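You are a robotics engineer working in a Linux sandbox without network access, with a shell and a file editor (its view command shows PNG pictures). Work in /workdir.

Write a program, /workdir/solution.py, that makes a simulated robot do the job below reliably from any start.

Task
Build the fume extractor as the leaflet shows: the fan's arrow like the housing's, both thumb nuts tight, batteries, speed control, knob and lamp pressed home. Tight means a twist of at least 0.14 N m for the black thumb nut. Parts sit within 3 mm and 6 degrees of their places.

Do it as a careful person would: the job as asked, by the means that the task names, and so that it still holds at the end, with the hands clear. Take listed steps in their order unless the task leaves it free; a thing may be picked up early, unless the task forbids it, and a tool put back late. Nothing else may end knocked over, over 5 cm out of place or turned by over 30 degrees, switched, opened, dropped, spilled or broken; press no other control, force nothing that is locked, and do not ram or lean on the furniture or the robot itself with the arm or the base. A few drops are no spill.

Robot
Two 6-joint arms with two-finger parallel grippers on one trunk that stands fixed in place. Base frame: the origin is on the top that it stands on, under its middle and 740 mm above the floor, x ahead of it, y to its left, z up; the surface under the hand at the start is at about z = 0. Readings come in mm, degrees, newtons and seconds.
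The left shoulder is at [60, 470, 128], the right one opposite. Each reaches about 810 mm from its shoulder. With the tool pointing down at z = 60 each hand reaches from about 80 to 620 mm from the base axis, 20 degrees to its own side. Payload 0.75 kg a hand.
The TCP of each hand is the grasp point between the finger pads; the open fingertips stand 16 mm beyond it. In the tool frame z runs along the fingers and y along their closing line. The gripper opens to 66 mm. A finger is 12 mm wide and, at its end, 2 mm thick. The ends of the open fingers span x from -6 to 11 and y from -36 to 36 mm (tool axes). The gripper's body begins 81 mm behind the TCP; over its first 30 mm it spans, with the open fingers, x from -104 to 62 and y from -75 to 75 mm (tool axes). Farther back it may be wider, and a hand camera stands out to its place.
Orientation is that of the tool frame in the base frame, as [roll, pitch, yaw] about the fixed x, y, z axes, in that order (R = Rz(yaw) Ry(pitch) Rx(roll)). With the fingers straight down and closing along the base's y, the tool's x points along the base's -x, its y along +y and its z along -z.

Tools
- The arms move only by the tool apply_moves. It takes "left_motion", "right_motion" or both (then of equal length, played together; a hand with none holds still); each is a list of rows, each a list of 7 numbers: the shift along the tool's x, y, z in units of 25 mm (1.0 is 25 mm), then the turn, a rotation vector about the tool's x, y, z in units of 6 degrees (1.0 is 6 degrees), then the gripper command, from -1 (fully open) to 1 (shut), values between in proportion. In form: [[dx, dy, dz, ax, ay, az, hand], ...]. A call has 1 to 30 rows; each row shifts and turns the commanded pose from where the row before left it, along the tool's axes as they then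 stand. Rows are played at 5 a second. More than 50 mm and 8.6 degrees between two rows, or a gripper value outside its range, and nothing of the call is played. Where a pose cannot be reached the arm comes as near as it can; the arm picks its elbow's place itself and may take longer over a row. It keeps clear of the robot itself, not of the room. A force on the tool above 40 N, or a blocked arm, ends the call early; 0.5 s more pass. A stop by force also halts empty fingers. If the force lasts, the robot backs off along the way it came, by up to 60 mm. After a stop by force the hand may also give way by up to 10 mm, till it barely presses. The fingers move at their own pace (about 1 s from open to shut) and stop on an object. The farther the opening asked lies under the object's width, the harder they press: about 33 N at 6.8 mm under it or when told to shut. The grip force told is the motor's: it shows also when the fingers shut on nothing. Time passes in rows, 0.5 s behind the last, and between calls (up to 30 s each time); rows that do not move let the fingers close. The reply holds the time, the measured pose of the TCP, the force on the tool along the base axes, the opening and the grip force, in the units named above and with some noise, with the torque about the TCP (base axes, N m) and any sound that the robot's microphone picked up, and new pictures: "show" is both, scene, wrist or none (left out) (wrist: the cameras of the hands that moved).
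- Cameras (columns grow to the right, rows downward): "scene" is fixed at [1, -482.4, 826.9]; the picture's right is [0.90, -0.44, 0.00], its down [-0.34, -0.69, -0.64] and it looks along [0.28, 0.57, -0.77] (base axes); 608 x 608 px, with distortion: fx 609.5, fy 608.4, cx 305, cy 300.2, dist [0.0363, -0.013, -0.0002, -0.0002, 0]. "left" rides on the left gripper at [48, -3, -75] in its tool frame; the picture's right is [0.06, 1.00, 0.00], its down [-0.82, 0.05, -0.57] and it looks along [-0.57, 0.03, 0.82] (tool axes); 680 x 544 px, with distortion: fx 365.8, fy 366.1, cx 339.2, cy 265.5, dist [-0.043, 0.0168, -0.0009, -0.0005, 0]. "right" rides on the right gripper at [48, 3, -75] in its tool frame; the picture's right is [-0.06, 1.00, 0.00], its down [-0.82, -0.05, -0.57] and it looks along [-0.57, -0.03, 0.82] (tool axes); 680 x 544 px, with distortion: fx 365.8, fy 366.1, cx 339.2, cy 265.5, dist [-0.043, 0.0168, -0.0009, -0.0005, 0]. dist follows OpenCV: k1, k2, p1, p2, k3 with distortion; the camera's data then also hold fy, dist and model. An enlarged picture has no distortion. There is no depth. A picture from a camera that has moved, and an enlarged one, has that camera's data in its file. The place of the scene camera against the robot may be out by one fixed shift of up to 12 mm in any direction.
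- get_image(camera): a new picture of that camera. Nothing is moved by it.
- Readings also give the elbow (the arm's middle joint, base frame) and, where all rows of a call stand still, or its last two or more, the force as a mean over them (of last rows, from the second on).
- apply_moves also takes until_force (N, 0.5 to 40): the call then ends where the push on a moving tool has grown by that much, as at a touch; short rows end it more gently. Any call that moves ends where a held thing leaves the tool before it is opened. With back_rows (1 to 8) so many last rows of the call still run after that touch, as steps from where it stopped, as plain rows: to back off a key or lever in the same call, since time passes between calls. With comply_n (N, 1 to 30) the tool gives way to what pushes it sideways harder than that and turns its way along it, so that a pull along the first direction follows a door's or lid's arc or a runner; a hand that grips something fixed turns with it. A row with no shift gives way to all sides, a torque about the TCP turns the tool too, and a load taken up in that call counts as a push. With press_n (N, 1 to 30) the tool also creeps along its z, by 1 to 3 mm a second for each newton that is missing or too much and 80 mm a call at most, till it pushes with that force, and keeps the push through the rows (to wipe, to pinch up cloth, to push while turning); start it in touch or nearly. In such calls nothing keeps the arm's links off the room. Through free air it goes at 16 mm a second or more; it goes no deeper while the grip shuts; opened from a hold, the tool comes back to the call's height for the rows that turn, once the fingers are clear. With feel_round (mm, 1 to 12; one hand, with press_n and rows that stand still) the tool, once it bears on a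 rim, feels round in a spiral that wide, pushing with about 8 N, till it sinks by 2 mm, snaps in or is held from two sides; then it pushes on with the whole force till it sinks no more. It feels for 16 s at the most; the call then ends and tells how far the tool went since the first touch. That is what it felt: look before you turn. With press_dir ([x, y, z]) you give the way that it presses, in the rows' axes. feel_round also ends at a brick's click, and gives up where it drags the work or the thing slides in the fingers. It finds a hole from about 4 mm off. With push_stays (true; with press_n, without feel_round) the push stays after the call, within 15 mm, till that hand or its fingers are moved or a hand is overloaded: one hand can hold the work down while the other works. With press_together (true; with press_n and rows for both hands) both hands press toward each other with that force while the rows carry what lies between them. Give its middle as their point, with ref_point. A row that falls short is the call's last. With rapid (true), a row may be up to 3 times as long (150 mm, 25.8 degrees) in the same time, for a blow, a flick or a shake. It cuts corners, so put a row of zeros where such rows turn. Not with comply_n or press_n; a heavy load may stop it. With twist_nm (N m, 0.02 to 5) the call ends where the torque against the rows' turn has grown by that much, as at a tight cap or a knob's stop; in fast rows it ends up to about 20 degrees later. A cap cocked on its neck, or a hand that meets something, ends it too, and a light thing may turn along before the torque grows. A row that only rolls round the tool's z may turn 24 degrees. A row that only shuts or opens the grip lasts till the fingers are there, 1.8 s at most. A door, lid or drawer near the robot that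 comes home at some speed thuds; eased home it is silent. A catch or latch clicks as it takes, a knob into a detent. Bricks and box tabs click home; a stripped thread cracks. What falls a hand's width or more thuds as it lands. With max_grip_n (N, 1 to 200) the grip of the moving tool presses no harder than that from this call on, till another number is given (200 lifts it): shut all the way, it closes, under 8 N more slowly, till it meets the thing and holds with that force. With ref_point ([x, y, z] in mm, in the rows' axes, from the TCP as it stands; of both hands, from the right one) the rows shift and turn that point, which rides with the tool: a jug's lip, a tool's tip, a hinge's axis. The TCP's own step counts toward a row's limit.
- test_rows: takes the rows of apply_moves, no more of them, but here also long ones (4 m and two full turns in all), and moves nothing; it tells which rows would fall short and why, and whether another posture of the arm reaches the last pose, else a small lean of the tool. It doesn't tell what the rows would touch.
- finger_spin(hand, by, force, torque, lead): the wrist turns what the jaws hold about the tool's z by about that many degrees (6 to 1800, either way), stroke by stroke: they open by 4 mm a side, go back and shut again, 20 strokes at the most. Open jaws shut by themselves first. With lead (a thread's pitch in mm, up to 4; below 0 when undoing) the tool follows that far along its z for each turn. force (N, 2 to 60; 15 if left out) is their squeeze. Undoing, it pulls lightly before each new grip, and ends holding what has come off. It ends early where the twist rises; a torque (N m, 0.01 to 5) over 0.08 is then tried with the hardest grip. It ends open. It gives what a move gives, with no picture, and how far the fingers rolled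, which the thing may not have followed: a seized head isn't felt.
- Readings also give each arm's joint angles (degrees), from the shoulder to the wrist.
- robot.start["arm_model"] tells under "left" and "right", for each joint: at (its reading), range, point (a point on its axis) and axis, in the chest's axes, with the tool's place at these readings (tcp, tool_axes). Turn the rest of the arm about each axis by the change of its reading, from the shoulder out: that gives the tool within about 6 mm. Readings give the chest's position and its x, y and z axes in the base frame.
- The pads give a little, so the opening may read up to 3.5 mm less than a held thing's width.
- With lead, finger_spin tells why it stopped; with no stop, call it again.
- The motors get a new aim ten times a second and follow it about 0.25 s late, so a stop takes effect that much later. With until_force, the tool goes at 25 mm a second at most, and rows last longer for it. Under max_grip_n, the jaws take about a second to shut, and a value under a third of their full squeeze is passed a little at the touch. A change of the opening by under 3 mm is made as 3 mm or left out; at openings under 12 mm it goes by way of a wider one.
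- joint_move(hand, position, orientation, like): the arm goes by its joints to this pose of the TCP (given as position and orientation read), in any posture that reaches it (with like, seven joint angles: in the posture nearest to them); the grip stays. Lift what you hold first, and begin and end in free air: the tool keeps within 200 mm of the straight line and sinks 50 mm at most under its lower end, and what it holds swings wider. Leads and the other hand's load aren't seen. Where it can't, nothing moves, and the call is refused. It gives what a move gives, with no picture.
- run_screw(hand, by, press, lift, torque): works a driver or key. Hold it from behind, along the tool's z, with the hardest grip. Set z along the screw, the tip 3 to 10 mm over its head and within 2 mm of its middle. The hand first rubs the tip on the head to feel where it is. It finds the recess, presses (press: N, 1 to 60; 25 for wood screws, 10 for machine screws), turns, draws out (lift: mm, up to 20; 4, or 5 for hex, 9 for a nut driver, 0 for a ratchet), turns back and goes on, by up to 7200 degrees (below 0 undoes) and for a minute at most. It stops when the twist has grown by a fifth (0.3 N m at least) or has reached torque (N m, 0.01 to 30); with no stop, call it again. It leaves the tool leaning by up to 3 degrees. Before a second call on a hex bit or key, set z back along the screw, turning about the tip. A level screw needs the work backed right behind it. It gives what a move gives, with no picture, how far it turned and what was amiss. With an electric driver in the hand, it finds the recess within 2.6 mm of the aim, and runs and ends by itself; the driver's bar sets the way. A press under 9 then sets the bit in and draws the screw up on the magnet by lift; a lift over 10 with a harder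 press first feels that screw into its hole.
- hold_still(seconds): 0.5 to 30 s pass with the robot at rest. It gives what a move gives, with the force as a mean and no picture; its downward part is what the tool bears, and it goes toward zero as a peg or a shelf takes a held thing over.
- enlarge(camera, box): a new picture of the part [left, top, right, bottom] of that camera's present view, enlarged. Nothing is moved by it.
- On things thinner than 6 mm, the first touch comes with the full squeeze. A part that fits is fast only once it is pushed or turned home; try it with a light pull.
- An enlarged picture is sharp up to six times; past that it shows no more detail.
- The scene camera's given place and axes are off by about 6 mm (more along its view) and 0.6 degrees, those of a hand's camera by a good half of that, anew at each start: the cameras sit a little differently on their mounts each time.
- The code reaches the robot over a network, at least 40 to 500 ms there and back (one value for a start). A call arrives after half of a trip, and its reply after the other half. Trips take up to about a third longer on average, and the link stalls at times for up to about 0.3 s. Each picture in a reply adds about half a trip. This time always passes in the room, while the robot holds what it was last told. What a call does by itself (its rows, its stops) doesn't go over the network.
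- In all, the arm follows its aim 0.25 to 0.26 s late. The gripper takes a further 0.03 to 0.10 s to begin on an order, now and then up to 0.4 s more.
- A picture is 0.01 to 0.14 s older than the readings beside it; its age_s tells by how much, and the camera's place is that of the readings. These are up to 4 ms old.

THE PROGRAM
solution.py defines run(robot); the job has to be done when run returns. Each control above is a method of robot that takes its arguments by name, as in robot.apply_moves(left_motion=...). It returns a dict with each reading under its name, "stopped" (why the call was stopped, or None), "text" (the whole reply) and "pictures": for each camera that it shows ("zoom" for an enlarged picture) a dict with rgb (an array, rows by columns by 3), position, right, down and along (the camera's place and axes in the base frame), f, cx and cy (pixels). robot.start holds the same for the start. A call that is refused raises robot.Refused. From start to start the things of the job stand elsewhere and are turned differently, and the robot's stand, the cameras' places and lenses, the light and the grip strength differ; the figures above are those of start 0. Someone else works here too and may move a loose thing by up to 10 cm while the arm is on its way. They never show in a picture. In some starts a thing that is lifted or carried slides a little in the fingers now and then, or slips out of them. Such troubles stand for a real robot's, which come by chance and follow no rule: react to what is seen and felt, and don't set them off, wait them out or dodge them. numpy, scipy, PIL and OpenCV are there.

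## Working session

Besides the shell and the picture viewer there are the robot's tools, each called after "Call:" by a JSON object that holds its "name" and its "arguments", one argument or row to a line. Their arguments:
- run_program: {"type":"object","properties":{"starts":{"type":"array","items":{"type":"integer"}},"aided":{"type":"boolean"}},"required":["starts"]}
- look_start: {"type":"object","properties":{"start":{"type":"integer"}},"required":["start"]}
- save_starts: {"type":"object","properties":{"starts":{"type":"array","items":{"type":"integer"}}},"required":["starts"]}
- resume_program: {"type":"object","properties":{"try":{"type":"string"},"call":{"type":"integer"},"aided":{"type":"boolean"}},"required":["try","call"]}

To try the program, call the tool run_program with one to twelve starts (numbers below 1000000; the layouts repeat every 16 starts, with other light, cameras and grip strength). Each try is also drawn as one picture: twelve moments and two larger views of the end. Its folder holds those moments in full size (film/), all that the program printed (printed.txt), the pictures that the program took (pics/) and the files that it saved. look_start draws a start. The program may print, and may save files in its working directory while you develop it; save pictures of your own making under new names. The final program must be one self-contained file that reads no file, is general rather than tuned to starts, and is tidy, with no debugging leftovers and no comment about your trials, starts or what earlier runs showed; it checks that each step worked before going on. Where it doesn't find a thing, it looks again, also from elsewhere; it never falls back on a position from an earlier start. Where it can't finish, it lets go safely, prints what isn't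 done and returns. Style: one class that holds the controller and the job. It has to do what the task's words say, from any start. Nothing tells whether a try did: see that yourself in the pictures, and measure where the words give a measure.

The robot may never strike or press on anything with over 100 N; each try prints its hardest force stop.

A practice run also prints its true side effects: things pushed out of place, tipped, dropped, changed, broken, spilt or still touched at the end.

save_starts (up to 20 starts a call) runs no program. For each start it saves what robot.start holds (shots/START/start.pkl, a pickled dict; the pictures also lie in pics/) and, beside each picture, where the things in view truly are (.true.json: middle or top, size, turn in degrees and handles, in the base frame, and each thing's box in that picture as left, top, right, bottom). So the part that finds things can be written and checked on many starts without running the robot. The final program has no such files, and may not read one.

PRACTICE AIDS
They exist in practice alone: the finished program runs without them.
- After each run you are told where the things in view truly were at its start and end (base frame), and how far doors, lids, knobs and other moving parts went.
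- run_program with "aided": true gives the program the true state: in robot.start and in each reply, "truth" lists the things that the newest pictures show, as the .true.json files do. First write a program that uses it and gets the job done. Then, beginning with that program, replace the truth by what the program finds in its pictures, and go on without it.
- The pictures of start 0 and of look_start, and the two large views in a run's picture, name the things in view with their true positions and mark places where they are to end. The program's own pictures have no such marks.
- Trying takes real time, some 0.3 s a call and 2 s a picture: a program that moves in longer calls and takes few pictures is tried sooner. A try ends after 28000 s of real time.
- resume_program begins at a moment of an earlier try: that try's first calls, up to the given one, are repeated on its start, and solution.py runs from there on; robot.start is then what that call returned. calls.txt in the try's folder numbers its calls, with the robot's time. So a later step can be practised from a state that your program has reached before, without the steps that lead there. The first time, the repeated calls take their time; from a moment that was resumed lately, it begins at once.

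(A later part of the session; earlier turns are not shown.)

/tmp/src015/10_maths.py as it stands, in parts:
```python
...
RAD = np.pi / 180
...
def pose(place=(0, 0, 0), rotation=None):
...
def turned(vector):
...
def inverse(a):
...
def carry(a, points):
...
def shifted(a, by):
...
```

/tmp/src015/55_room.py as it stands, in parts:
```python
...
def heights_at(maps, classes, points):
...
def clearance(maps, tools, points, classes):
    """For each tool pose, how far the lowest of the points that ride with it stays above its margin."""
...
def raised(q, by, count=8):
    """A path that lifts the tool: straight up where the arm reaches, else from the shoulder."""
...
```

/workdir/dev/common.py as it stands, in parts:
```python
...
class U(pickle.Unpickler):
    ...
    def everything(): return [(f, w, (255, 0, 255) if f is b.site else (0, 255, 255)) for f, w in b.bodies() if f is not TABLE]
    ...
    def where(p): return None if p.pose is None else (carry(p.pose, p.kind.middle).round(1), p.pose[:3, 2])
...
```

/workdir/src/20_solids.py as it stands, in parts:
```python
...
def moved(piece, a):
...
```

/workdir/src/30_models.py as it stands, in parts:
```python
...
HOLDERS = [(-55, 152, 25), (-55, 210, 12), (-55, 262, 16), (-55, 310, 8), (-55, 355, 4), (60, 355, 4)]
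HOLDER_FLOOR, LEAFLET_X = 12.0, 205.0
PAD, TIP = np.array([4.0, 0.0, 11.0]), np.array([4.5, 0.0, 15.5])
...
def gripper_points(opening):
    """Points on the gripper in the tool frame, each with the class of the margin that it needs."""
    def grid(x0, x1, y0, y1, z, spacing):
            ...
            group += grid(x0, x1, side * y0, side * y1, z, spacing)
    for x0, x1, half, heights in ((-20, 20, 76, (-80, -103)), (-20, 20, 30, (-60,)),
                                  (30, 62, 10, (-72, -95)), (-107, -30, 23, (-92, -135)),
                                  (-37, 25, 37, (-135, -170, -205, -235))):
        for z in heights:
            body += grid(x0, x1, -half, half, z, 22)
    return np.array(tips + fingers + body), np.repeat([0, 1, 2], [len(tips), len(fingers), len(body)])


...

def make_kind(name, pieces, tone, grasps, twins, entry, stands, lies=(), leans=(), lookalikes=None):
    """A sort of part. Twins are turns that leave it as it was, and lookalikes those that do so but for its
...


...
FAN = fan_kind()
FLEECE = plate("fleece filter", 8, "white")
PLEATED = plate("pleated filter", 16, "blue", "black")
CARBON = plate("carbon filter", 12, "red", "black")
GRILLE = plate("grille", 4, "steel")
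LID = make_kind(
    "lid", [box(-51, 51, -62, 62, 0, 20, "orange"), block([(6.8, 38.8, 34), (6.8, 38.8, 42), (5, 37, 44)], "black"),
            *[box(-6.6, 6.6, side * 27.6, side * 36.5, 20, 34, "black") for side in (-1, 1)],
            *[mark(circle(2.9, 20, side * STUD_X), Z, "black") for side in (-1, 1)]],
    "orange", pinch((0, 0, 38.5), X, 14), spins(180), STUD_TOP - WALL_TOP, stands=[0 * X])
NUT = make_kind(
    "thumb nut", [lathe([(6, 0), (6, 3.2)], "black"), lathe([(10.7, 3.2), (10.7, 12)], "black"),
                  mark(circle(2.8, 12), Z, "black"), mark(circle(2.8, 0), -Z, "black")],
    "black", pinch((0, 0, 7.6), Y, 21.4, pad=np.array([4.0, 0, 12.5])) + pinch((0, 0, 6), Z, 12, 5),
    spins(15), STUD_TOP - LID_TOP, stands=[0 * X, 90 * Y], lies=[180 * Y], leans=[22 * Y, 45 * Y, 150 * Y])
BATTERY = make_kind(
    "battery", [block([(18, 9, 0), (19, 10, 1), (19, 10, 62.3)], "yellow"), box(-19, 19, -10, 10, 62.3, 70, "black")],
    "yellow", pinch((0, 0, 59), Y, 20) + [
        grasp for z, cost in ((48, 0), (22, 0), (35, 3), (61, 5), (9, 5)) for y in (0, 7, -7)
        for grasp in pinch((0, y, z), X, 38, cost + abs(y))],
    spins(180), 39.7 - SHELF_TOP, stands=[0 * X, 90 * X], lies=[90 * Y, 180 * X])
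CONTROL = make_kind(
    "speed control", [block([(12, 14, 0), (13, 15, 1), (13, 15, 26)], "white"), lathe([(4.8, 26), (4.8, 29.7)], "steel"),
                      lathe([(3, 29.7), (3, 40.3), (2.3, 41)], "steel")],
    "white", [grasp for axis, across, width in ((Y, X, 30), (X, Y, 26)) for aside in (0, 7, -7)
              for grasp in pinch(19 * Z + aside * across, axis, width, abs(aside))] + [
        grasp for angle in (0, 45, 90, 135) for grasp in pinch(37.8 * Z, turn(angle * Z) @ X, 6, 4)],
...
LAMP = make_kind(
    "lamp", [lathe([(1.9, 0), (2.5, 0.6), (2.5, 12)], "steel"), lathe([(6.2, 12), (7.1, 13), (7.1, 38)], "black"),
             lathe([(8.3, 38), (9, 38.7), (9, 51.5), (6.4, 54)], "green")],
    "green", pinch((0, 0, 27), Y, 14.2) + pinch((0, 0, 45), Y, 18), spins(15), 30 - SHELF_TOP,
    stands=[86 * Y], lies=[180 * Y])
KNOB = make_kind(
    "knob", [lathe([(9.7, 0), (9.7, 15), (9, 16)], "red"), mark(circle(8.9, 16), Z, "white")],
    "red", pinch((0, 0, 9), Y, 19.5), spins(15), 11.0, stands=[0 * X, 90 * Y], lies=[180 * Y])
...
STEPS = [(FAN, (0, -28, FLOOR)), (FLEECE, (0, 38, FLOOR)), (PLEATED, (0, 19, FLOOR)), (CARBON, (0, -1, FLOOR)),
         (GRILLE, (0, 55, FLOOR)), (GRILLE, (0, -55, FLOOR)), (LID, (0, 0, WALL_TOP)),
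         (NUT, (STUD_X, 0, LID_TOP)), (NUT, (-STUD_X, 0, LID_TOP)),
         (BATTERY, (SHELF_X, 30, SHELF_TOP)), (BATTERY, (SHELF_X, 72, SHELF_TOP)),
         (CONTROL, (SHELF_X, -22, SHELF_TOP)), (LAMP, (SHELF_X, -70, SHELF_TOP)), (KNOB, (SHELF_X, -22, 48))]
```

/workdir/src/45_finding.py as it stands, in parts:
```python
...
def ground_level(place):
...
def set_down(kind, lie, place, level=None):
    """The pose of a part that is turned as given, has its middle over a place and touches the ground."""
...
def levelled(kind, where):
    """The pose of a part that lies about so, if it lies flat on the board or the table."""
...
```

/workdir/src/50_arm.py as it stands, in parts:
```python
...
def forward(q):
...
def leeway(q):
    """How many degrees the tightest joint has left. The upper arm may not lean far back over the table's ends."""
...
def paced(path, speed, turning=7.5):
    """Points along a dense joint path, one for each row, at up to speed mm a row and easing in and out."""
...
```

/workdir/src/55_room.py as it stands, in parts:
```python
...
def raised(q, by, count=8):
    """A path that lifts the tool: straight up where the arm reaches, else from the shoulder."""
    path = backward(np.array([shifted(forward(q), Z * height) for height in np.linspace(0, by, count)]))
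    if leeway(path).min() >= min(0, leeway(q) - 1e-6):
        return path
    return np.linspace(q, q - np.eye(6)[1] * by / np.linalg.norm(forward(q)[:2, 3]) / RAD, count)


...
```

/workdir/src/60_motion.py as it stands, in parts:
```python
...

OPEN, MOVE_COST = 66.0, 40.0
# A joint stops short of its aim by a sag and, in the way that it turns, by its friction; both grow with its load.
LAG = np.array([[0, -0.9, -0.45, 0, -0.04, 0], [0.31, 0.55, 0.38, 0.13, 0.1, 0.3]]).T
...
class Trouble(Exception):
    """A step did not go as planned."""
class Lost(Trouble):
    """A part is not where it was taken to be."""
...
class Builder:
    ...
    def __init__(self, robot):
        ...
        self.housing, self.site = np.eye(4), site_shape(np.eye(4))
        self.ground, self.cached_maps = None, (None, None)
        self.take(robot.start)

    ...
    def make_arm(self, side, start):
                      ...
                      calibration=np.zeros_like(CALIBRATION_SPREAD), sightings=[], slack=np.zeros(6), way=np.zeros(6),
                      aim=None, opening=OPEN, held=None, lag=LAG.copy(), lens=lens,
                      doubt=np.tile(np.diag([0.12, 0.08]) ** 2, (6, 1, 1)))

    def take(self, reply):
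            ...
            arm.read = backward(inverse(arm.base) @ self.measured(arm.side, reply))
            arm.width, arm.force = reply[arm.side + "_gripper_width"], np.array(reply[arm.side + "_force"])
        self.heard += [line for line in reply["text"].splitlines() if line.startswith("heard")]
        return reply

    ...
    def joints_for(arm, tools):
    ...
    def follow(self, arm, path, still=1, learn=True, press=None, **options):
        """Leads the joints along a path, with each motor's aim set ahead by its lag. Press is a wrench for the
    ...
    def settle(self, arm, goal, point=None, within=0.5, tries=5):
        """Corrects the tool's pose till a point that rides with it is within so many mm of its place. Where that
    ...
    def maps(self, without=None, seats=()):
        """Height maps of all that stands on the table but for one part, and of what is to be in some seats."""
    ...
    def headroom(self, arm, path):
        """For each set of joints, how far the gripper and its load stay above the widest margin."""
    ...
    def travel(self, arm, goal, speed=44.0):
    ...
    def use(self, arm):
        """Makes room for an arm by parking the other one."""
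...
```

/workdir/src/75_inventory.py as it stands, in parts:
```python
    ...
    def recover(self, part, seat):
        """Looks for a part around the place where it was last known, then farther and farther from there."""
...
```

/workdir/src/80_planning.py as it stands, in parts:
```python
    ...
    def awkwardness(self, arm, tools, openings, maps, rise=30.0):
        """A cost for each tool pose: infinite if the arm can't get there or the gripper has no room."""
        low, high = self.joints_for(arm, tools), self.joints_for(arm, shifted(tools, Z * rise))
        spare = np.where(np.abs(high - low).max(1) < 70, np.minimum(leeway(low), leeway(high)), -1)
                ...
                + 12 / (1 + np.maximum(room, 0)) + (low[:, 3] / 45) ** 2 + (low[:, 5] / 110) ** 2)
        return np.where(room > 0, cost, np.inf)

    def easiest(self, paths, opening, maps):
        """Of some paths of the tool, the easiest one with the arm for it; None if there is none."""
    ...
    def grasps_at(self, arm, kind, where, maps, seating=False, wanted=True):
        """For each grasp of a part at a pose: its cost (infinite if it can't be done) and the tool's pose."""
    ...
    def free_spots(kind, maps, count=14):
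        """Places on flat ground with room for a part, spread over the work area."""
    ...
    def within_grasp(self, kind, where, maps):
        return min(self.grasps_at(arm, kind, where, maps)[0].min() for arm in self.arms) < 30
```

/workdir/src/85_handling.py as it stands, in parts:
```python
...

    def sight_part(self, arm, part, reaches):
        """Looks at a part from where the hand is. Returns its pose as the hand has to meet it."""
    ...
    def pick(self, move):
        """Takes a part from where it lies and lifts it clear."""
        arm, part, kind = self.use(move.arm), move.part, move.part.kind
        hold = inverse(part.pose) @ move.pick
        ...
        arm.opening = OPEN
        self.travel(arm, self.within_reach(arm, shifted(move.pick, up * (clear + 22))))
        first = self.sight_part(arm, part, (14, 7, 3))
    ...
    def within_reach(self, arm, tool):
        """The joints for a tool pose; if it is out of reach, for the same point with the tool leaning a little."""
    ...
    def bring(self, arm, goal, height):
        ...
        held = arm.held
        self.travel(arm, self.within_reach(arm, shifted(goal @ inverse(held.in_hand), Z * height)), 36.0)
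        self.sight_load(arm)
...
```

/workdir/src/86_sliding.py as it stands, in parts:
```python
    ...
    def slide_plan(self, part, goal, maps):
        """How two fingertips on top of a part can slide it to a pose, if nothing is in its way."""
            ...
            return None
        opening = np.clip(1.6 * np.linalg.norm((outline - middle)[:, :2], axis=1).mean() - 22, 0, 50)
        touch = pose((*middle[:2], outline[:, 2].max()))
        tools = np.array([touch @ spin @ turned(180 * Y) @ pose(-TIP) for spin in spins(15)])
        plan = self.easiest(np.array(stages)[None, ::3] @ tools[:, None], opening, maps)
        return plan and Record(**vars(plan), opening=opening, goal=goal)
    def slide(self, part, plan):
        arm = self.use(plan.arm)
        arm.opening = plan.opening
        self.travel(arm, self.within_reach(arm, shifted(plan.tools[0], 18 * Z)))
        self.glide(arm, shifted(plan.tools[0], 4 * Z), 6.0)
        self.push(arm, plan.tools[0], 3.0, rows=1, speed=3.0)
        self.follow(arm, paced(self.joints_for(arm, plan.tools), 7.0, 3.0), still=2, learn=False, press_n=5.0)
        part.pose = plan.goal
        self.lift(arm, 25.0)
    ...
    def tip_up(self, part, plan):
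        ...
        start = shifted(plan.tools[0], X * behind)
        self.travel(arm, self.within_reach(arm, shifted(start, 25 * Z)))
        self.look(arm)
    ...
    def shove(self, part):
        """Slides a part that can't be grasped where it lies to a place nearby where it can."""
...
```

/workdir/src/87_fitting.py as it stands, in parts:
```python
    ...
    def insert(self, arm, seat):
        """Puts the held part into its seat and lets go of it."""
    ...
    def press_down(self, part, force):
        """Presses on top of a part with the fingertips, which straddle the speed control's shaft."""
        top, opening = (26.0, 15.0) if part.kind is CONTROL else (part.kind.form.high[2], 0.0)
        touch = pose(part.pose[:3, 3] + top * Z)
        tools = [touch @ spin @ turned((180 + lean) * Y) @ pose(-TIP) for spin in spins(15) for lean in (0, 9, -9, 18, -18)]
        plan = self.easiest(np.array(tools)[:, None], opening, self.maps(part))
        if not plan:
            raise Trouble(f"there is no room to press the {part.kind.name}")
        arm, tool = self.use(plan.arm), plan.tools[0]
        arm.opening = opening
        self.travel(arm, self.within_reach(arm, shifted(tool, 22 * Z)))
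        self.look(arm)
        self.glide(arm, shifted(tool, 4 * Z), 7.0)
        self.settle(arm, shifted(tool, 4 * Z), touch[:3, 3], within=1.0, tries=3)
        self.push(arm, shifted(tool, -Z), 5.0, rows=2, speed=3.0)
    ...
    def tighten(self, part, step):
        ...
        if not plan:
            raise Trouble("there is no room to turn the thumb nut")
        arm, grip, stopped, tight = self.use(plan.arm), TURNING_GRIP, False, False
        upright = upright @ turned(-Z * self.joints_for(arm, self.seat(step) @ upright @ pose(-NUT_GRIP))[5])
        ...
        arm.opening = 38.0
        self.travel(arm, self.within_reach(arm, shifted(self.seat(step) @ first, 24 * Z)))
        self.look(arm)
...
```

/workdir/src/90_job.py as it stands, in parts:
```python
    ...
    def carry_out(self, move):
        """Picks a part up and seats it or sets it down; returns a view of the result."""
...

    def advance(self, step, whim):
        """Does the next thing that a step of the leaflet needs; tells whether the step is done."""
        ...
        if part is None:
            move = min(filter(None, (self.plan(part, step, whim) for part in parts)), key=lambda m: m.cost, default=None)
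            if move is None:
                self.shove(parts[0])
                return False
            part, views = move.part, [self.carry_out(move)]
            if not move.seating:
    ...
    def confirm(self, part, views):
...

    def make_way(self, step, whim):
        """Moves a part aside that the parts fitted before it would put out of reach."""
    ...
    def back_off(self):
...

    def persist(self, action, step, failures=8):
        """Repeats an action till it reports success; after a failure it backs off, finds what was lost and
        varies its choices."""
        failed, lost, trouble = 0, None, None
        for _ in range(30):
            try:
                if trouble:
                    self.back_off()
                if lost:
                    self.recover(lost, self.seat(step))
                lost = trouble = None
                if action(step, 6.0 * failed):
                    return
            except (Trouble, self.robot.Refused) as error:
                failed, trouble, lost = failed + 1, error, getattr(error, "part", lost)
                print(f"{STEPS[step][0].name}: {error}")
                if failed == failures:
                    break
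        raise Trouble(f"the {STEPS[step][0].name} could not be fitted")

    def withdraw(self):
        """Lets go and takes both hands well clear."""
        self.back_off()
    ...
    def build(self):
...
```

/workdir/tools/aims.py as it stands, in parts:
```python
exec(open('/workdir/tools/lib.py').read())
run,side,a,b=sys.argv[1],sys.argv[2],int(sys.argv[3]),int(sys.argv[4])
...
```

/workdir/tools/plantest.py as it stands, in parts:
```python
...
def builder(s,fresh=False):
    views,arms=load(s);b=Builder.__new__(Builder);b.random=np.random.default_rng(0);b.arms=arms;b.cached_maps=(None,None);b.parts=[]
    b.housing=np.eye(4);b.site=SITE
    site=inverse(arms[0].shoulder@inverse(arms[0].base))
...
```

```bash
cd /workdir && cat tools/truth.py; python3 tools/truth.py 0 16 | sed 's/ None None//g; s/\.0 / /g; s/, /,/g; s/housing [^;]*;//' | cut -c1-330; ls /tmp/parts*.pkl; cat src/20_solids.py | sed -n 95,129p; grep -n "def set_down" -A22 src/45_finding.py; grep -n "def levelled" -A12 src/45_finding.py
```

```text
import json,pickle,sys
def things(s):
    T={}
    for c in ['scene','left','right']:
        for t in json.load(open(f'/workdir/shots/{s}/pics/000_{c}.true.json'))['things']:
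            k=(t['name'],tuple(t.get('centre',t.get('top',[]))))
            if k not in T: T[k]=t
    return [T[k] for k in sorted(T)]
if __name__=='__main__':
    for s in range(int(sys.argv[1]),int(sys.argv[2])):
        d=pickle.load(open(f'/workdir/shots/{s}/start.pkl','rb'))
        print('---',s,d['pictures']['scene']['position'])
        for t in things(s):
            if any(w in t['name'] for w in ['fleece','pleated','carbon','grille','board']): continue
            print(' ',t['name'].split()[-1],[int(v) for v in t['centre']],t.get('yaw'),t.get('tilt'),end=';')
        print()
--- 0 [   1.  -482.4  826.9]
  nut [190,-22,8] 100 22;  nut [292,-301,14] 22 0;  fan [278,174,52] -90 0;    lid [419,277,30] 78 0;  lamp [220,-297,16] -55 87;  battery [227,-242,18] 76 90;  battery [387,151,18] 177 90;  control [152,-149,13] -21 90;  knob [350,-95,16] 16 0;
--- 1 [-103.7  482.2  839. ]
  nut [270,-142,14] -26 0;  nut [410,-237,14] 123 0;  fan [153,283,40] -124 0;    lid [403,257,30] -90 0;  lamp [402,-295,16] -173 87;  battery [218,-302,18] 95 90;  battery [476,-58,20] 153 92;  control [207,-215,21] -76 90;  knob [415,-79,16] -25 0;
--- 2 [  70.9   25.8 1036.6]
  nut [269,-186,14] -105 0;  nut [421,-295,14] -18 0;  fan [165,135,40] 156 0;    lid [403,257,30] -90 0;  lamp [208,-118,16] -163 87;  battery [367,-247,18] -154 90;  battery [439,62,18] 129 90;  control [431,-231,21] -88 90;  knob [490,-116,10] 99 88;
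--- 3 [ -50.8 -422.8  900.2]
  nut [246,-164,14] 91 0;  nut [379,-238,14] 142 0;  fan [147,65,40] -52 0;    lid [403,257,30] -90 0;  lamp [225,-218,16] -165 87;  battery [342,-333,18] 165 90;  battery [470,-9,18] -11 90;  control [138,-134,13] -61 90;  knob [457,-139,16] -133 0;
--- 4 [121.1 825.1 511.7]
  nut [209,-157,14] 21 0;  nut [378,-305,14] 83 0;  fan [125,178,13] -5 90;    lid [403,257,30] -90 0;  lamp [320,-337,16] 30 87;  battery [157,-113,10] 93 90;  battery [451,87,18] 5 90;  control [129,-42,13] 102 90;  knob [452,-33,16] 31 0;
--- 5 [  44.2    9.9 1100. ]
  nut [203,-262,14] 129 0;  nut [280,-112,14] 32 0;  t-shirt [351,-477,44];  fan [153,159,40] 134 0;    lid [403,257,30] -90 0;  lamp [199,-122,16] -147 105;  battery [189,-196,17] -180 83;  battery [425,-45,18] -118 90;  control [281,-316,21] 43 90;  knob [411,88,16] 29 0;
--- 6 [ -61.   215.7 1351. ]
  nut [292,-188,14] 115 0;  nut [362,-282,14] 46 0;  fan [169,198,40] 2 0;    lid [403,257,30] -90 0;  lamp [155,-136,8] 150 87;  battery [145,-76,10] -100 90;  battery [428,121,18] -12 90;  control [180,-222,17] -44 101;  knob [460,-174,16] -98 0;
--- 7 [-242.7  425.9  876.6]
  nut [126,-161,6] 33 0;  nut [226,-285,14] -66 0;  t-shirt [351,-477,44];  fan [147,198,13] 97 90;    lid [403,257,30] -90 0;  lamp [213,-230,16] -132 87;  battery [335,-313,18] 105 90;  battery [419,-21,18] -110 90;  control [282,-169,21] 89 90;  knob [407,-101,16] 118 0;
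--- 8 [-497.3 1136.2 1092. ]
  nut [308,-212,14] 79 0;  nut [425,-237,14] 20 0;  fan [184,125,40] 1 0;    lid [403,257,30] -90 0;  lamp [200,-20,16] 160 87;  battery [285,-319,18] 2 90;  battery [295,-123,18] -158 90;  control [382,-262,21] 144 90;  knob [500,-180,10] 87 88;
--- 9 [ -92.4  188.6 1363.1]
  nut [275,-299,14] -61 0;  nut [311,-233,14] -114 0;  fan [149,282,40] 89 0;    lid [442,259,30] 84 0;  lamp [410,-290,16] -85 87;  battery [237,-98,18] 179 90;  battery [417,76,18] 97 90;  control [349,-338,21] 116 90;  knob [459,-65,16] 166 0;
--- 10 [-131.  -416.5  950. ]
  nut [205,-142,14] 25 0;  nut [323,-350,14] 6 0;  t-shirt [351,-477,44];  fan [205,338,48] 173 0;    lid [416,294,30] -177 0;  lamp [206,-288,16] -80 86;  battery [159,-161,10] 6 90;  battery [484,-84,17] 0 84;  control [66,-194,13] 27 90;  knob [410,138,16] 130 0;
--- 11 [-116.4 -464.4  928.1]
  nut [191,-186,10] -125 47;  nut [444,-242,14] -104 0;  t-shirt [351,-477,44];  fan [200,155,48] 179 0;    lid [422,274,30] -91 0;  lamp [139,-266,8] -10 87;  battery [373,-238,18] 169 90;  battery [417,100,18] 42 90;  control [311,-289,21] -58 90;  knob [429,-129,16] -36 0;
--- 12 [  57.9 -105.  1018.9]
  nut [205,-150,14] 148 0;  nut [253,-251,14] -132 0;  fan [135,7,13] -122 90;    lid [403,257,30] -90 0;  lamp [247,-137,16] -115 87;  battery [402,-264,18] 67 90;  battery [439,125,18] 175 90;  control [63,-136,13] 56 90;  knob [444,-186,16] 102 0;
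--- 13 [ -15.4 -416.9  882.8]
  nut [200,-42,14] 127 0;  nut [233,-241,14] -69 0;  fan [278,174,52] -90 0;    lid [403,257,30] -90 0;  lamp [274,-310,16] -174 87;  battery [220,-101,18] -173 90;  battery [422,-35,18] -129 90;  control [447,-261,21] 5 90;  knob [468,-98,16] 0 0;
--- 14 [  91.4 -141.  1053.1]
  nut [96,-9,6] -46 0;  nut [372,-268,14] 111 0;  fan [178,326,40] 1 0;    lid [403,257,30] -90 0;  leaflet [608,32,133] -90 0;  lamp [237,-223,16] 152 87;  battery [339,-338,18] -118 90;  battery [451,-60,18] 7 90;  knob [436,-156,16] 72 0;
--- 15 [  97.8 -554.7  883.9]
  nut [306,-282,14] -4 0;  nut [374,-348,14] -114 0;  fan [169,135,40] 159 0;    lid [403,239,30] 15 0;  lamp [265,-279,16] 165 87;  battery [428,-262,18] -92 90;  battery [465,-54,18] -57 90;  control [293,-378,21] 126 90;  knob [336,-214,16] -65 0;
/tmp/parts0.pkl
/tmp/parts10.pkl
/tmp/parts11.pkl
/tmp/parts12.pkl
/tmp/parts14.pkl
/tmp/parts15.pkl
/tmp/parts2.pkl
/tmp/parts4.pkl
/tmp/parts5.pkl
/tmp/parts6.pkl
/tmp/parts8.pkl
/tmp/parts9.pkl
        planes=np.vstack([p.planes for p in pieces]), starts=np.cumsum([0] + [len(p.planes) for p in pieces[:-1]]),
        corners=corners, low=corners.min(0), high=corners.max(0))


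def ray_hits(form, origin, rays):
    """For each ray and piece, the multiple of the ray at which it enters the piece (infinite for a miss)."""
    normals = form.planes[:, :3].astype(np.float32)
    room = (form.planes[:, 3] - form.planes[:, :3] @ origin).astype(np.float32)
    rate = normals @ rays.T.astype(np.float32)
    rate[rate == 0] = 1e-9
    reach = room[:, None] / rate
    enter = np.maximum.reduceat(np.where(rate < 0, reach, -np.inf), form.starts)
    leave = np.minimum.reduceat(np.where(rate > 0, reach, np.inf), form.starts)
    return np.where((enter < leave) & (enter > 0), enter, np.inf).T


def cast(bodies, origin, rays):
    """Follows rays through (shape, pose) bodies: the multiple of each ray at its hit, the tone and the body."""
    nearest = np.full(len(rays), np.inf)
    tones, found = np.full(len(rays), -1), np.full(len(rays), -1)
    square = (rays * rays).sum(1)
    for index, (form, where) in enumerate(bodies):
        middle = carry(where, (form.low + form.high) / 2) - origin
        radius = np.linalg.norm(form.high - form.low) / 2
        close = np.flatnonzero(middle @ middle - (rays @ middle) ** 2 / square < radius ** 2)
        if len(close):
            hits = ray_hits(form, carry(inverse(where), origin), rays[close] @ where[:3, :3])
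            piece = hits.argmin(1)
            reach = hits[np.arange(len(close)), piece]
            better = reach < nearest[close]
            close = close[better]
            nearest[close], tones[close], found[close] = reach[better], form.tones[piece[better]], index
    return nearest, tones, found


66:def set_down(kind, lie, place, level=None):
67-    """The pose of a part that is turned as given, has its middle over a place and touches the ground."""
68-    rotation = lie[:3, :3]
69-    level = ground_level(np.asarray(place)) if level is None else level
70-    x, y, _ = np.r_[place[:2], 0] - rotation @ kind.middle
71-    return pose((x, y, level - (kind.form.corners @ rotation[2]).min()), rotation)
72-
73-
74-def unhidden(view, places, bodies, margin):
75-    """Which of the places a view has in its picture with nothing in front of them."""
76-    rays = places - view.at[:3, 3]
77-    seen = (rays @ view.at[:3, 2] > 25) & in_picture(view, project(view, places), margin)
78-    seen[seen] = cast([*view.blockers, *bodies], view.at[:3, 3], rays[seen])[0] > 0.98
79-    return seen
80-
81-
82-def filled(sums, pixels, half):
83-    """The share of set pixels in squares around some pixels, from a mask's integral picture."""
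84-    (u0, v0), (u1, v1) = (np.round(pixels + side * half[:, None]).clip(0, np.array(sums.shape[::-1]) - 1).astype(int).T
85-                          for side in (-1, 1))
86-    return (sums[v1, u1] - sums[v0, u1] - sums[v1, u0] + sums[v0, u0]) / np.maximum((u1 - u0) * (v1 - v0), 1)
87-
88-
180:def levelled(kind, where):
181-    """The pose of a part that lies about so, if it lies flat on the board or the table."""
182-    up = where[2, :3]
183-    ups = np.array([rest[2, :3] @ twin[:3, :3] for rest in kind.rests[:kind.flat_rests] for twin in kind.twins])
184-    best = ups[(ups @ up).argmax()]
185-    if kind.round:
186-        best = np.r_[unit(up[:2] + 1e-9) * np.linalg.norm(best[:2]), best[2]]
187-    return set_down(kind, pose(rotation=swing(where[:3, :3] @ best, Z) @ where[:3, :3]), carry(where, kind.middle))
188-
189-
190-def locate(views, kind, where, others, reaches=(6, 3)):
191-    """Fits a loose part: flat on the ground, unless the views clearly say otherwise."""
192-    free = judged(views, kind, where, others, [5, 5, 2.5, 8, 8, 10], reaches)
```

```bash
cd /workdir && cat > /tmp/e.py <<'E'
import sys;sys.path.insert(0,'/workdir/tools')
from ed import *
sub('src/30_models.py','''    for x0, x1, half, heights in ((-20, 20, 76, (-80, -103)), (-20, 20, 30, (-60,)),
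                                  (30, 62, 10, (-72, -95)), (-107, -30, 23, (-92, -135)),
                                  (-37, 25, 37, (-135, -170, -205, -235))):
        for z in heights:
            body += grid(x0, x1, -half, half, z, 22)
''','''    for x0, x1, half, heights, spacing in (
            (-21, 21, 77, (-75,), 11), (-21, 21, 77, (-89, -103), 22), (-20, 20, 30, (-60,), 22),
            (30, 62, 10, (-72, -95), 11), (-107, -30, 23, (-92, -135), 22), (-37, 25, 37, (-135, -170, -205, -235), 22)):
        for z in heights:
            body += grid(x0, x1, -half, half, z, spacing)
''')
sub('src/55_room.py','''    """A path that lifts the tool: straight up where the arm reaches, else from the shoulder."""
''','''    """A path that lifts the tool: straight up where the arm reaches, else from the shoulder and as far as it may."""
''')
sub('src/55_room.py','''    return np.linspace(q, q - np.eye(6)[1] * by / np.linalg.norm(forward(q)[:2, 3]) / RAD, count)
''','''    path = np.linspace(q, q - np.eye(6)[1] * by / np.linalg.norm(forward(q)[:2, 3]) / RAD, count)
    return path[leeway(path) > min(-4, leeway(q) - 1)]
''')
method('src/60_motion.py','route','''    def ways_up(self, arm, q):
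        """The ways up from a set of joints that end clear of everything."""
        return [path for path in (raised(q, by) for by in (0, 15, 30, 50, 75, 105, 140, 190, 250))
                if self.headroom(arm, path[-1:])[0] >= 0]

    def route(self, arm, start, goal):
        """A free way between two sets of joints: up as far as needed and across, by a detour if need be; and down.
        An arm that stands too close to a wall may begin by moving away from it."""
        def free(*stops):
            path = np.vstack([np.linspace(a, b, 12 + int(np.abs(a - b).max() / 2)) for a, b in zip(stops, stops[1:])])
            if leeway(path).min() < min(-4, leeway(np.array(stops)).min() - 0.5):
                return None
            clear = self.headroom(arm, path) >= 0
            return path if clear[clear[:8].argmax():].all() else None

        ups, downs = self.ways_up(arm, start) or [raised(start, 75)], self.ways_up(arm, goal)
        pairs = sorted(itertools.product(range(len(ups)), range(len(downs))), key=lambda p: sum(p) + max(p) / 9)
        middle = (start + goal) / 2
        detours = self.random.uniform([middle[0] - 35, -15, 45, -35, 65, -100],
                                      [middle[0] + 35, 30, 105, 35, 110, 100], (60, 6))
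        detours = sorted(detours[(self.headroom(arm, detours) > 10) & (leeway(detours) > 0)],
                         key=lambda q: np.linalg.norm(q - middle))
        for via in [[]] + [[q] for q in detours]:
            for i, j in pairs[::-len(pairs) // 5] if via and pairs else pairs:
                across = free(ups[i][-1], *via, downs[j][-1])
                if across is not None:
                    return np.vstack([ups[i], across]), downs[j][::-1]
        raise Trouble("there is no free way for the arm")
''')
sub('src/60_motion.py','aim=None, opening=OPEN, held=None, lag=LAG.copy(), lens=lens,','aim=None, opening=OPEN, held=None, lag=LAG.copy(), lens=lens, setbacks=[],')
sub('src/60_motion.py','''        self.ground, self.cached_maps = None, (None, None)
''','''        self.ground, self.attempt, self.cached_maps = None, None, (None, None)
''')
sub('src/60_motion.py','''            arm.width, arm.force = reply[arm.side + "_gripper_width"], np.array(reply[arm.side + "_force"])
''','''            arm.width = reply[arm.side + "_gripper_width"]
''')
sub('src/60_motion.py','OPEN, MOVE_COST = 66.0, 40.0','OPEN, MOVE_COST, SETBACK_COST, EASY, DOUBTFUL = 66.0, 40.0, 9.0, 30.0, 45.0')
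f='src/80_planning.py'
sub(f,'''        """A cost for each tool pose: infinite if the arm can't get there or the gripper has no room."""
''','''        """A cost for each tool pose: infinite if the arm can't get there or the gripper has no room, and higher
        near poses at which something went wrong."""
''')
sub(f,'''        return np.where(room > 0, cost, np.inf)
''','''        for setback in arm.setbacks:
            cost += SETBACK_COST * (np.linalg.norm((tools - setback) * [1, 1, 1, 0.02], axis=(1, 2)) < 0.65)
        return np.where(room > 0, cost, np.inf)
''')
method(f,'plan','''    def plan(self, part, step, aside=False):
        """The first move of the easiest way to get a part to the seat of a step, directly or by setting it down
        between; None if there is no way. A move aside always sets it down."""
        kind, seat = part.kind, self.seat(step)
        now, later = self.maps(part), self.maps(part, STEPS[:step] if aside else ())
        tables = [[self.grasps_at(arm, kind, part.pose, now) for arm in self.arms],
                  [self.grasps_at(arm, kind, seat, later, True) for arm in self.arms]]
        costs = np.array([[cost for cost, _ in row] for row in tables])
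        move = None if aside else self.first_move(part, tables, False)
        if np.isfinite(costs[0].min()) and (move is None or move.cost > MOVE_COST + 25):
            rests = [spin @ rest for rest in kind.rests[:kind.stands]
                     for spin in spins(360 if kind.round and abs(rest[2, 2]) > 0.99 else 30)]
            wanted = (kind.costs == 0) | (costs[0].min(0) < costs[0].min() + 6) | np.isfinite(costs[1]).any(0)
            tables += [[self.grasps_at(arm, kind, set_down(kind, rest, spot), later, wanted=wanted) for arm in self.arms]
                       for spot in self.free_spots(kind, later) for rest in rests]
            move = self.first_move(part, tables, aside)
        return move

    def first_move(self, part, tables, aside):
        """The tables hold the grasps of each arm where a part is, in its seat and where it may be set down.
        A grasp that the arm can't come down to is struck out when it would be chosen."""
        costs = np.array([[cost for cost, _ in row] for row in tables])
        while True:
            rest_of_way = np.where(np.arange(len(tables)) == 1, 0, np.inf)
            for _ in range(4):
                onward = (costs + rest_of_way[:, None, None])[1:]
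                rest_of_way[2:] = (costs + onward.min(0) + MOVE_COST)[2:].min((1, 2))
            onward[0] += np.inf if aside else 0
            totals = costs[0] + onward.min(0)
            if not np.isfinite(totals.min()):
                return None
            side, grasp = np.unravel_index(totals.argmin(), totals.shape)
            arm, target = self.arms[side], 1 + onward[:, side, grasp].argmin()
            pick, place = (tables[i][side][1][grasp] for i in (0, target))
            barred = [i for i, tool in ((0, pick), (target, place))
                      if len(self.ways_up(arm, self.within_reach(arm, shifted(tool, 40 * Z)))) < 2]
            if not barred:
                return Record(cost=totals.min(), arm=arm, part=part, width=part.kind.widths[grasp], pick=pick,
                              doubtful=costs[0, side, grasp] > DOUBTFUL, seating=target == 1,
                              goal=place @ inverse(pick) @ part.pose)
            costs[barred, side, grasp] = np.inf
''')
sub(f,'for arm in self.arms) < 30','for arm in self.arms) < EASY')
f='src/85_handling.py'
sub(f,'''    def sight_part(self''','''    def approach(self, arm, tool, offset, speed=44.0):
        """Brings the tool to some offset from a pose at which it is to work."""
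        self.attempt = (arm, tool)
        self.travel(self.use(arm), self.within_reach(arm, shifted(tool, offset)), speed)

    def sight_part(self''')
sub(f,'arm, part, kind = self.use(move.arm), move.part, move.part.kind','arm, part, kind = move.arm, move.part, move.part.kind')
sub(f,'self.travel(arm, self.within_reach(arm, shifted(move.pick, up * (clear + 22))))','self.approach(arm, move.pick, up * (clear + 22))')
sub(f,'self.travel(arm, self.within_reach(arm, shifted(goal @ inverse(held.in_hand), Z * height)), 36.0)','self.approach(arm, goal @ inverse(held.in_hand), Z * height, 36.0)')
f='src/86_sliding.py'
sub(f,'''        opening = np.clip(1.6 * np.linalg.norm((outline - middle)[:, :2], axis=1).mean() - 22, 0, 50)
        touch = pose((*middle[:2], outline[:, 2].max()))
        tools = np.array([touch @ spin @ turned(180 * Y) @ pose(-TIP) for spin in spins(15)])
''','''        opening = np.clip(min(np.ptp(outline @ spin[:3, 0]) for spin in spins(15)) - 16, 0, 50)
        tools = touches((*middle[:2], outline[:, 2].max()))
''')
sub(f,'''        arm = self.use(plan.arm)
        arm.opening = plan.opening
        self.travel(arm, self.within_reach(arm, shifted(plan.tools[0], 18 * Z)))
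''','''        arm = plan.arm
        arm.opening = plan.opening
        self.approach(arm, plan.tools[0], 18 * Z)
        self.look(arm)
''')
sub(f,'''        self.follow(arm, paced(self.joints_for(arm, plan.tools), 7.0, 3.0), still=2, learn=False, press_n=5.0)
''','''        self.follow(arm, paced(self.joints_for(arm, plan.tools), 7.0, 3.0), still=2, learn=False, press_n=5.0,
                    press_dir=(-plan.tools[0][2, :3]).tolist())
''')
sub(f,'''        arm = self.use(plan.arm)
        arm.opening = 40.0
''','''        arm = plan.arm
        arm.opening = 40.0
''')
sub(f,'self.travel(arm, self.within_reach(arm, shifted(start, 25 * Z)))','self.approach(arm, start, 25 * Z)')
method(f,'shove','''    def shove(self, part, seats=()):
        """Slides a part to a place nearby where it is easily grasped, even with some seats filled; tells whether
        there was a way to."""
        kind, middle, lie = part.kind, carry(part.pose, part.kind.middle), levelled(part.kind, part.pose)
        now, later = self.maps(part), self.maps(part, seats)
        for distance, heading in itertools.product((30, 50, 75, 105, 140), self.random.permutation(spins(20))):
            goal = set_down(kind, lie, middle + distance * heading[:3, 0])
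            outline = carry(goal, kind.form.points)
            if (heights_at(later, 2, outline).max() < outline[:, 2].min() + 1 and goal[2, 3] < lie[2, 3] + 1
                    and np.ptp(ground_level(outline)) == 0 and self.within_grasp(kind, goal, later)):
                plan = self.slide_plan(part, goal, now)
                if plan:
                    self.slide(part, plan)
                    return True
        return False
''')
sub('src/30_models.py','''def make_kind(''','''def touches(point):
    """Poses of the tool with the fingertips down on a point, upright or leaning."""
    return np.array([pose(point) @ spin @ turned((180 + lean) * Y) @ pose(-TIP)
                     for spin in spins(15) for lean in (0, 9, -9, 18, -18, 27, -27)])


def make_kind(''')
f='src/87_fitting.py'
sub(f,'''        touch = pose(part.pose[:3, 3] + top * Z)
        tools = [touch @ spin @ turned((180 + lean) * Y) @ pose(-TIP) for spin in spins(15) for lean in (0, 9, -9, 18, -18)]
        plan = self.easiest(np.array(tools)[:, None], opening, self.maps(part))
''','''        touch = part.pose[:3, 3] + top * Z
        plan = self.easiest(touches(touch)[:, None], opening, self.maps(part))
''')
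sub(f,'''        arm, tool = self.use(plan.arm), plan.tools[0]
        arm.opening = opening
        self.travel(arm, self.within_reach(arm, shifted(tool, 22 * Z)))
''','''        arm, tool = plan.arm, plan.tools[0]
        arm.opening = opening
        self.approach(arm, tool, 22 * Z)
''')
sub(f,'self.settle(arm, shifted(tool, 4 * Z), touch[:3, 3], within','self.settle(arm, shifted(tool, 4 * Z), touch, within')
sub(f,'arm, grip, stopped, tight = self.use(plan.arm),','arm, grip, stopped, tight = plan.arm,')
sub(f,'self.travel(arm, self.within_reach(arm, shifted(self.seat(step) @ first, 24 * Z)))','self.approach(arm, self.seat(step) @ first, 24 * Z)')
f='src/90_job.py'
sub(f,'''    def advance(self, step, whim):''','''    def next_move(self, parts, step, aside=False):
        """The easiest move for one of some parts; None if a part has been slid to a better place instead."""
        moves = [move for move in (self.plan(part, step, aside) for part in parts) if move]
        move = min(moves, key=lambda move: move.cost, default=None)
        part = move.part if move else parts[0]
        if (move is None or move.doubtful) and self.shove(part, STEPS[:step] if aside else ()):
            return None
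        if move is None:
            raise Lost(f"the {part.kind.name} lies where it can't be grasped", part)
        return move

    def advance(self, step):''')
sub(f,'''            move = min(filter(None, (self.plan(part, step, whim) for part in parts)), key=lambda m: m.cost, default=None)
            if move is None:
                self.shove(parts[0])
                return False
''','''            move = self.next_move(parts, step)
            if move is None:
                return False
''')
method(f,'make_way','''    def make_way(self, step):
        """Moves a part aside that the parts fitted before it would put out of reach."""
        part = self.parts[step]
        if part.pose is None:
            self.recover(part, self.seat(step))
        if self.within_grasp(part.kind, part.pose, self.maps(part, STEPS[:step])):
            return True
        move = self.next_move([part], step, aside=True)
        if move:
            self.confirm(part, [self.carry_out(move)])
        return move is not None
''')
method(f,'persist','''    def persist(self, action, step, failures=8):
        """Repeats an action till it reports success. After a failure it notes the setback, backs off and finds
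        what was lost."""
        lost = trouble = None
        for _ in range(30):
            try:
                if trouble:
                    self.back_off()
                if lost:
                    self.recover(lost, self.seat(step))
                lost = trouble = self.attempt = None
                if action(step):
                    return
            except (Trouble, self.robot.Refused) as error:
                failures, trouble, lost = failures - 1, error, getattr(error, "part", lost)
                print(f"{STEPS[step][0].name}: {error}")
                if self.attempt:
                    self.attempt[0].setbacks.append(self.attempt[1])
                if not failures:
                    break
        raise Trouble(f"the {STEPS[step][0].name} could not be fitted")
''')
E
cat tools/ed.py; python3 /tmp/e.py; sed -n 1,65p src/45_finding.py
```

```text
import re
def sub(f,a,b,n=1):
    f='/workdir/'+f;s=open(f).read(); assert a in s,(f,a); open(f,'w').write(s.replace(a,b,n))
def method(f,name,text):
    """replaces a whole method or function"""
    f='/workdir/'+f;s=open(f).read()
    m=re.search(r'^( *)(@staticmethod\n *)?def '+name+r'\(',s,re.M);assert m,(f,name)
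    ind=m.group(1);rest=s[m.end():]
    e=re.search(r'\n\n+(?= {0,%d}\S)'%len(ind),rest)
    end=m.end()+(e.start() if e else len(rest.rstrip()))
    tail=s[end:]
    open(f,'w').write(s[:m.start()]+text.strip('\n')+tail if text.strip() else s[:m.start()]+tail.lstrip('\n'))
# ---------------------------------------------------------------- finding things in pictures

SEARCH_GRID = np.stack(np.meshgrid(np.arange(-330.0, 196, 5), np.arange(-470.0, 471, 5)), -1)


def tone_masks(view):
    """For each tone, the pixels that could show it."""
    if view.masks is None:
        hue, colour, value = cv2.split(cv2.cvtColor(view.smooth / 255, cv2.COLOR_RGB2HSV))
        value = value / max(np.percentile(value, 80), 0.45)

        def hues(low, high, least, darkest=0.2):
            return ((hue - low) % 360 < (high - low) % 360) & (colour > least) & (value > darkest)
        board = hues(75, 175, 0.12, 0.36) & (colour < 0.5)
        pale = (colour < 0.36) & (value > 0.42) & ~board
        grey = (colour < 0.5) | (value < 0.22)
        masks = dict(board=board, table=pale, white=pale, steel=pale | (value > 0.25) & ~board,
                     housing=grey & (value < 0.75), black=grey & (value < 0.5) & ~board, yellow=hues(36, 62, 0.55),
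                     orange=hues(13, 36, 0.6), red=hues(340, 22, 0.55, 0.15), blue=hues(195, 235, 0.42),
                     green=hues(95, 150, 0.5))
        view.masks = np.stack([masks[name] for name in TONES])
    return view.masks


def hull(pixels):
    return cv2.convexHull(np.clip(pixels, -2e3, 3e3).astype(np.float32))[:, 0]


def grown(mask, by):
    return cv2.dilate(mask.astype(np.uint8), np.ones((2 * by + 1,) * 2, np.uint8)) > 0


def explained(view, bodies):
    """The pixels that show the fingers, the leaflet, the bare ground or a known body."""
    masks = tone_masks(view)
    if view.ground is None:
        grid = np.stack(np.meshgrid(*(np.arange(0, n, 4) + 1.5 for n in view.size)), -1)
        eye, rays = view.at[:3, 3], rays_through(view, grid)
        x, y, _ = np.moveaxis(eye + rays * (BOARD.top / 2 - eye[2]) / np.minimum(rays[..., 2:], -1e-3), -1, 0)
        hidden = np.isfinite(cast(view.blockers, eye, rays.reshape(-1, 3))[0]).reshape(x.shape) | (x > LEAFLET_X)
        hidden, board, table = (cv2.resize(grown(mask, 1).astype(np.uint8), tuple(view.size)) > 0
                                for mask in (hidden, inside_board(x, y) > -3, inside_board(x, y) < 3))
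        pale = masks[TONE["table"]] & table & ~hidden
        cream = np.log(view.smooth + 10) @ np.array([2.0, 0.5, -1.5], np.float32)
        usual = cv2.blur(cream * pale, (91, 91)) / (cv2.blur(pale.astype(np.float32), (91, 91)) + 1e-4)
        view.ground = hidden | board & masks[TONE["board"]] | pale & (cv2.blur(cream, (3, 3)) < usual + 0.14)
    cover = np.zeros(masks.shape, np.uint8)
    for form, where in bodies:
        for piece in form.pieces:
            corners = carry(where, piece.corners)
            if piece.tone > TONE["table"] and ((corners - view.at[:3, 3]) @ view.at[:3, 2]).min() > 5:
                outline = np.round(hull(project(view, corners))).astype(np.int32)
                cv2.fillConvexPoly(cover[piece.tone], outline, 1)
                cv2.polylines(cover[piece.tone], [outline], True, 1, 5)
    return view.ground | (cover & masks).any(0)


def inside_board(x, y):
    return np.minimum(np.minimum(x - BOARD.x0, BOARD.x1 - x), np.minimum(y - BOARD.y0, BOARD.y1 - y))


def ground_level(place):
    return BOARD.top * (inside_board(place[..., 0], place[..., 1]) > 0)
```

```bash
cd /workdir && cat > tools/rnd.py <<'E'
# random layouts, dry: python3 tools/rnd.py from to
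exec(open('/workdir/tools/dry.py').read().split("if __name__"+"=='__main__':")[0])
from truth import things
NAMES={'nut':NUT,'fan':FAN,'lid':LID,'lamp':LAMP,'battery':BATTERY,'control':CONTROL,'knob':KNOB}
KNOWN={}
for s in range(16):
    for t in things(s):
        k=NAMES.get(t['name'].split()[-1])
        if k is not None: KNOWN.setdefault(k.name,[]).append(np.subtract(t['centre'][:2],(333,-28 if s==15 else 22)))
def layout(b,seed,sigma=30):
    r=np.random.default_rng(seed)
    if r.random()<.15:
        for a in b.arms: a.shoulder=shifted(a.shoulder,50*Y)
        b.furniture=[moved(p,pose(50*Y)) if i<3 or i>13 else p for i,p in enumerate(b.furniture)]
    for p in b.parts: p.pose=None
    for kind,(x,y,_) in zip((CARBON,PLEATED,FLEECE,GRILLE,GRILLE),HOLDERS[1:]):
        next(p for p in b.parts if p.kind is kind and p.pose is None).pose=pose((x,y,HOLDER_FLOOR))
    for p in sorted([p for p in b.parts if p.pose is None],key=lambda p:-p.kind.radius):
        k=p.kind;m=b.maps()
        if k is FAN and r.random()<.12: p.pose=pose((*HOLDERS[0][:2],HOLDER_FLOOR));continue
        if k is LID and r.random()<.55: p.pose=pose((70,235,8));continue
        rest={'fan':lambda:k.rests[0] if r.random()<.72 else k.rests[4+r.integers(2)],'lid':lambda:k.rests[0],'thumb nut':lambda:k.rests[0],'lamp':lambda:k.rests[0],
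              'battery':lambda:k.rests[1],'speed control':lambda:k.rests[1] if r.random()<.85 else k.rests[2],'knob':lambda:k.rests[0] if r.random()<.8 else k.rests[1]}[k.name]()
        while 1:
            P=KNOWN[k.name];w=set_down(k,turned(Z*r.uniform(0,360))@rest,P[r.integers(len(P))]+r.normal(0,sigma,2))
            o=carry(w,k.form.points)
            if heights_at(m,3 if k is not LID else 1,o).max()<=max(o[:,2].min()+.5,8*(k is not LID)) and np.ptp(ground_level(o))==0 and o[:,0].max()<185 and o[:,0].min()>-295 and abs(o[:,1]).max()<405: p.pose=w;break
class Checked(Dry):
    target=None
    def follow(s,arm,path,*a,**o):
        pts=gripper_points(round(arm.held.width if arm.held else arm.opening))[0];who=sys._getframe(1).f_code.co_name;who2=sys._getframe(2).f_code.co_name
        T=arm.shoulder@forward(path);m=s.maps(None if who=='travel' and who2!='approach' else s.target)
        c=clearance(m,T,pts,np.zeros(len(pts),int)).min()
        if c<-1.5 and (m[0].max()<400 or c>-300): print(f' HIT{c:.0f}:{who2}.{who}',end='')
        return Dry.follow(s,arm,path,*a,**o)
def trial(seed,full=False):
    b=dry(2);b.__class__=Checked;b.attempt=None;b.random=np.random.default_rng(seed)
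    for a in b.arms: a.setbacks=[]
    layout(b,seed);print('==',seed,end=' ');t0=time.time()
    b.robot=Record(Refused=KeyError);b.survey=b.inventory=lambda *a:0;b.gauge=lambda *a:0;b.snapped=lambda:True;b.confirm=b.read_arrow=lambda *a:0
    b.poses=[p.pose for p in b.parts]
    def carry_out(m,f=b.carry_out):
        b.w=m.width;b.target=m.part;k=m.part.kind
        if not full and k in (CARBON,PLEATED,FLEECE,GRILLE) and m.seating: m.part.pose=m.goal;return
        t=tl(m.pick),tl(m.goal@inverse(m.part.pose)@m.pick)
        print(f' {k.name.split()[0][:3]}{"?"*int(m.doubtful)}'+(f'{m.arm.side[0]}{t[0]}>{t[1]}' if max(t)>46 or not m.seating else ''),end='|'*int(m.seating));f(m)
    def slide(p,plan,f=b.slide): b.target=p;print(' SLIDE',p.kind.name[:3],tl(plan.tools[0]),end='');f(p,plan)
    def tip(p,plan,f=b.tip_up): b.target=p;print(' TIP',end='');f(p,plan)
    def recover(p,seat): print(' [at',carry(p.pose,p.kind.middle)[:2].round(),']',end='')
    b.carry_out=carry_out;b.tighten=lambda *a:0;b.slide=slide;b.tip_up=tip;b.press=lambda *a:0;b.press_home=lambda *a:0;b.recover=recover
    b.build();print('   ',round(time.time()-t0),'s',flush=True)
    return b
if __name__=='__main__':
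    for seed in range(int(sys.argv[1]),int(sys.argv[2])): trial(seed)
E
sed -i "s/b.housing=np.eye(4);b.site=SITE/b.housing=np.eye(4);b.site=SITE;b.attempt=None\n    for a in arms: a.setbacks=[]/" tools/plantest.py
export OMP_NUM_THREADS=1 OPENBLAS_NUM_THREADS=1; (python3 tools/rnd.py 0 4 > /tmp/r0 2>&1 & python3 tools/rnd.py 4 8 > /tmp/r1 2>&1; wait); cat /tmp/r0 /tmp/r1
```

```text
== 0  fan| lid| thu| thu| batr38>52 bat| batl8>8 batl37>53| spe| lamr22>64| kno|The fume extractor is built.
    23 s
== 1  TIP fanl34>52 fanr45>45 fan| lid| thu| thu| batr37>52 bat| batr45>45 bat| sper48>42| lamr11>11 lam| kno|The fume extractor is built.
    26 s
== 2  fanr15>15 fan| lid| thu| thu| batr45>45 bat| batr0>0 batl38>52| sper48>42| lam| knor38>52|The fume extractor is built.
    25 s
== 3  fan| lid| thu| thu| batr45>45 bat| batl8>8 batl37>52| sper0>0 sper48>42| lamr23>63| knor0>0 kno|The fume extractor is built.
    28 s
== 4  fan| lid| thu| thu| batr38>52 bat| batl15>15 batl38>52| sper48>42| lam| kno|The fume extractor is built.
    22 s
== 5  fan| lid| thu| thu| batr37>52 bat| batr45>45 HIT-11:approach.travel bat| sper4>4 sper48>42| lam| kno|The fume extractor is built.
    23 s
== 6  SLIDE bat 18 fan| lid| thu| thu| batr38>52 bat| batr52>38 bat| sper48>42| lamr37>49| kno|The fume extractor is built.
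    24 s
== 7  fan| lid| thu| thu| batr38>52 bat| batr30>30 bat| sper0>0 sper48>42| lam| kno|The fume extractor is built.
    26 s
```

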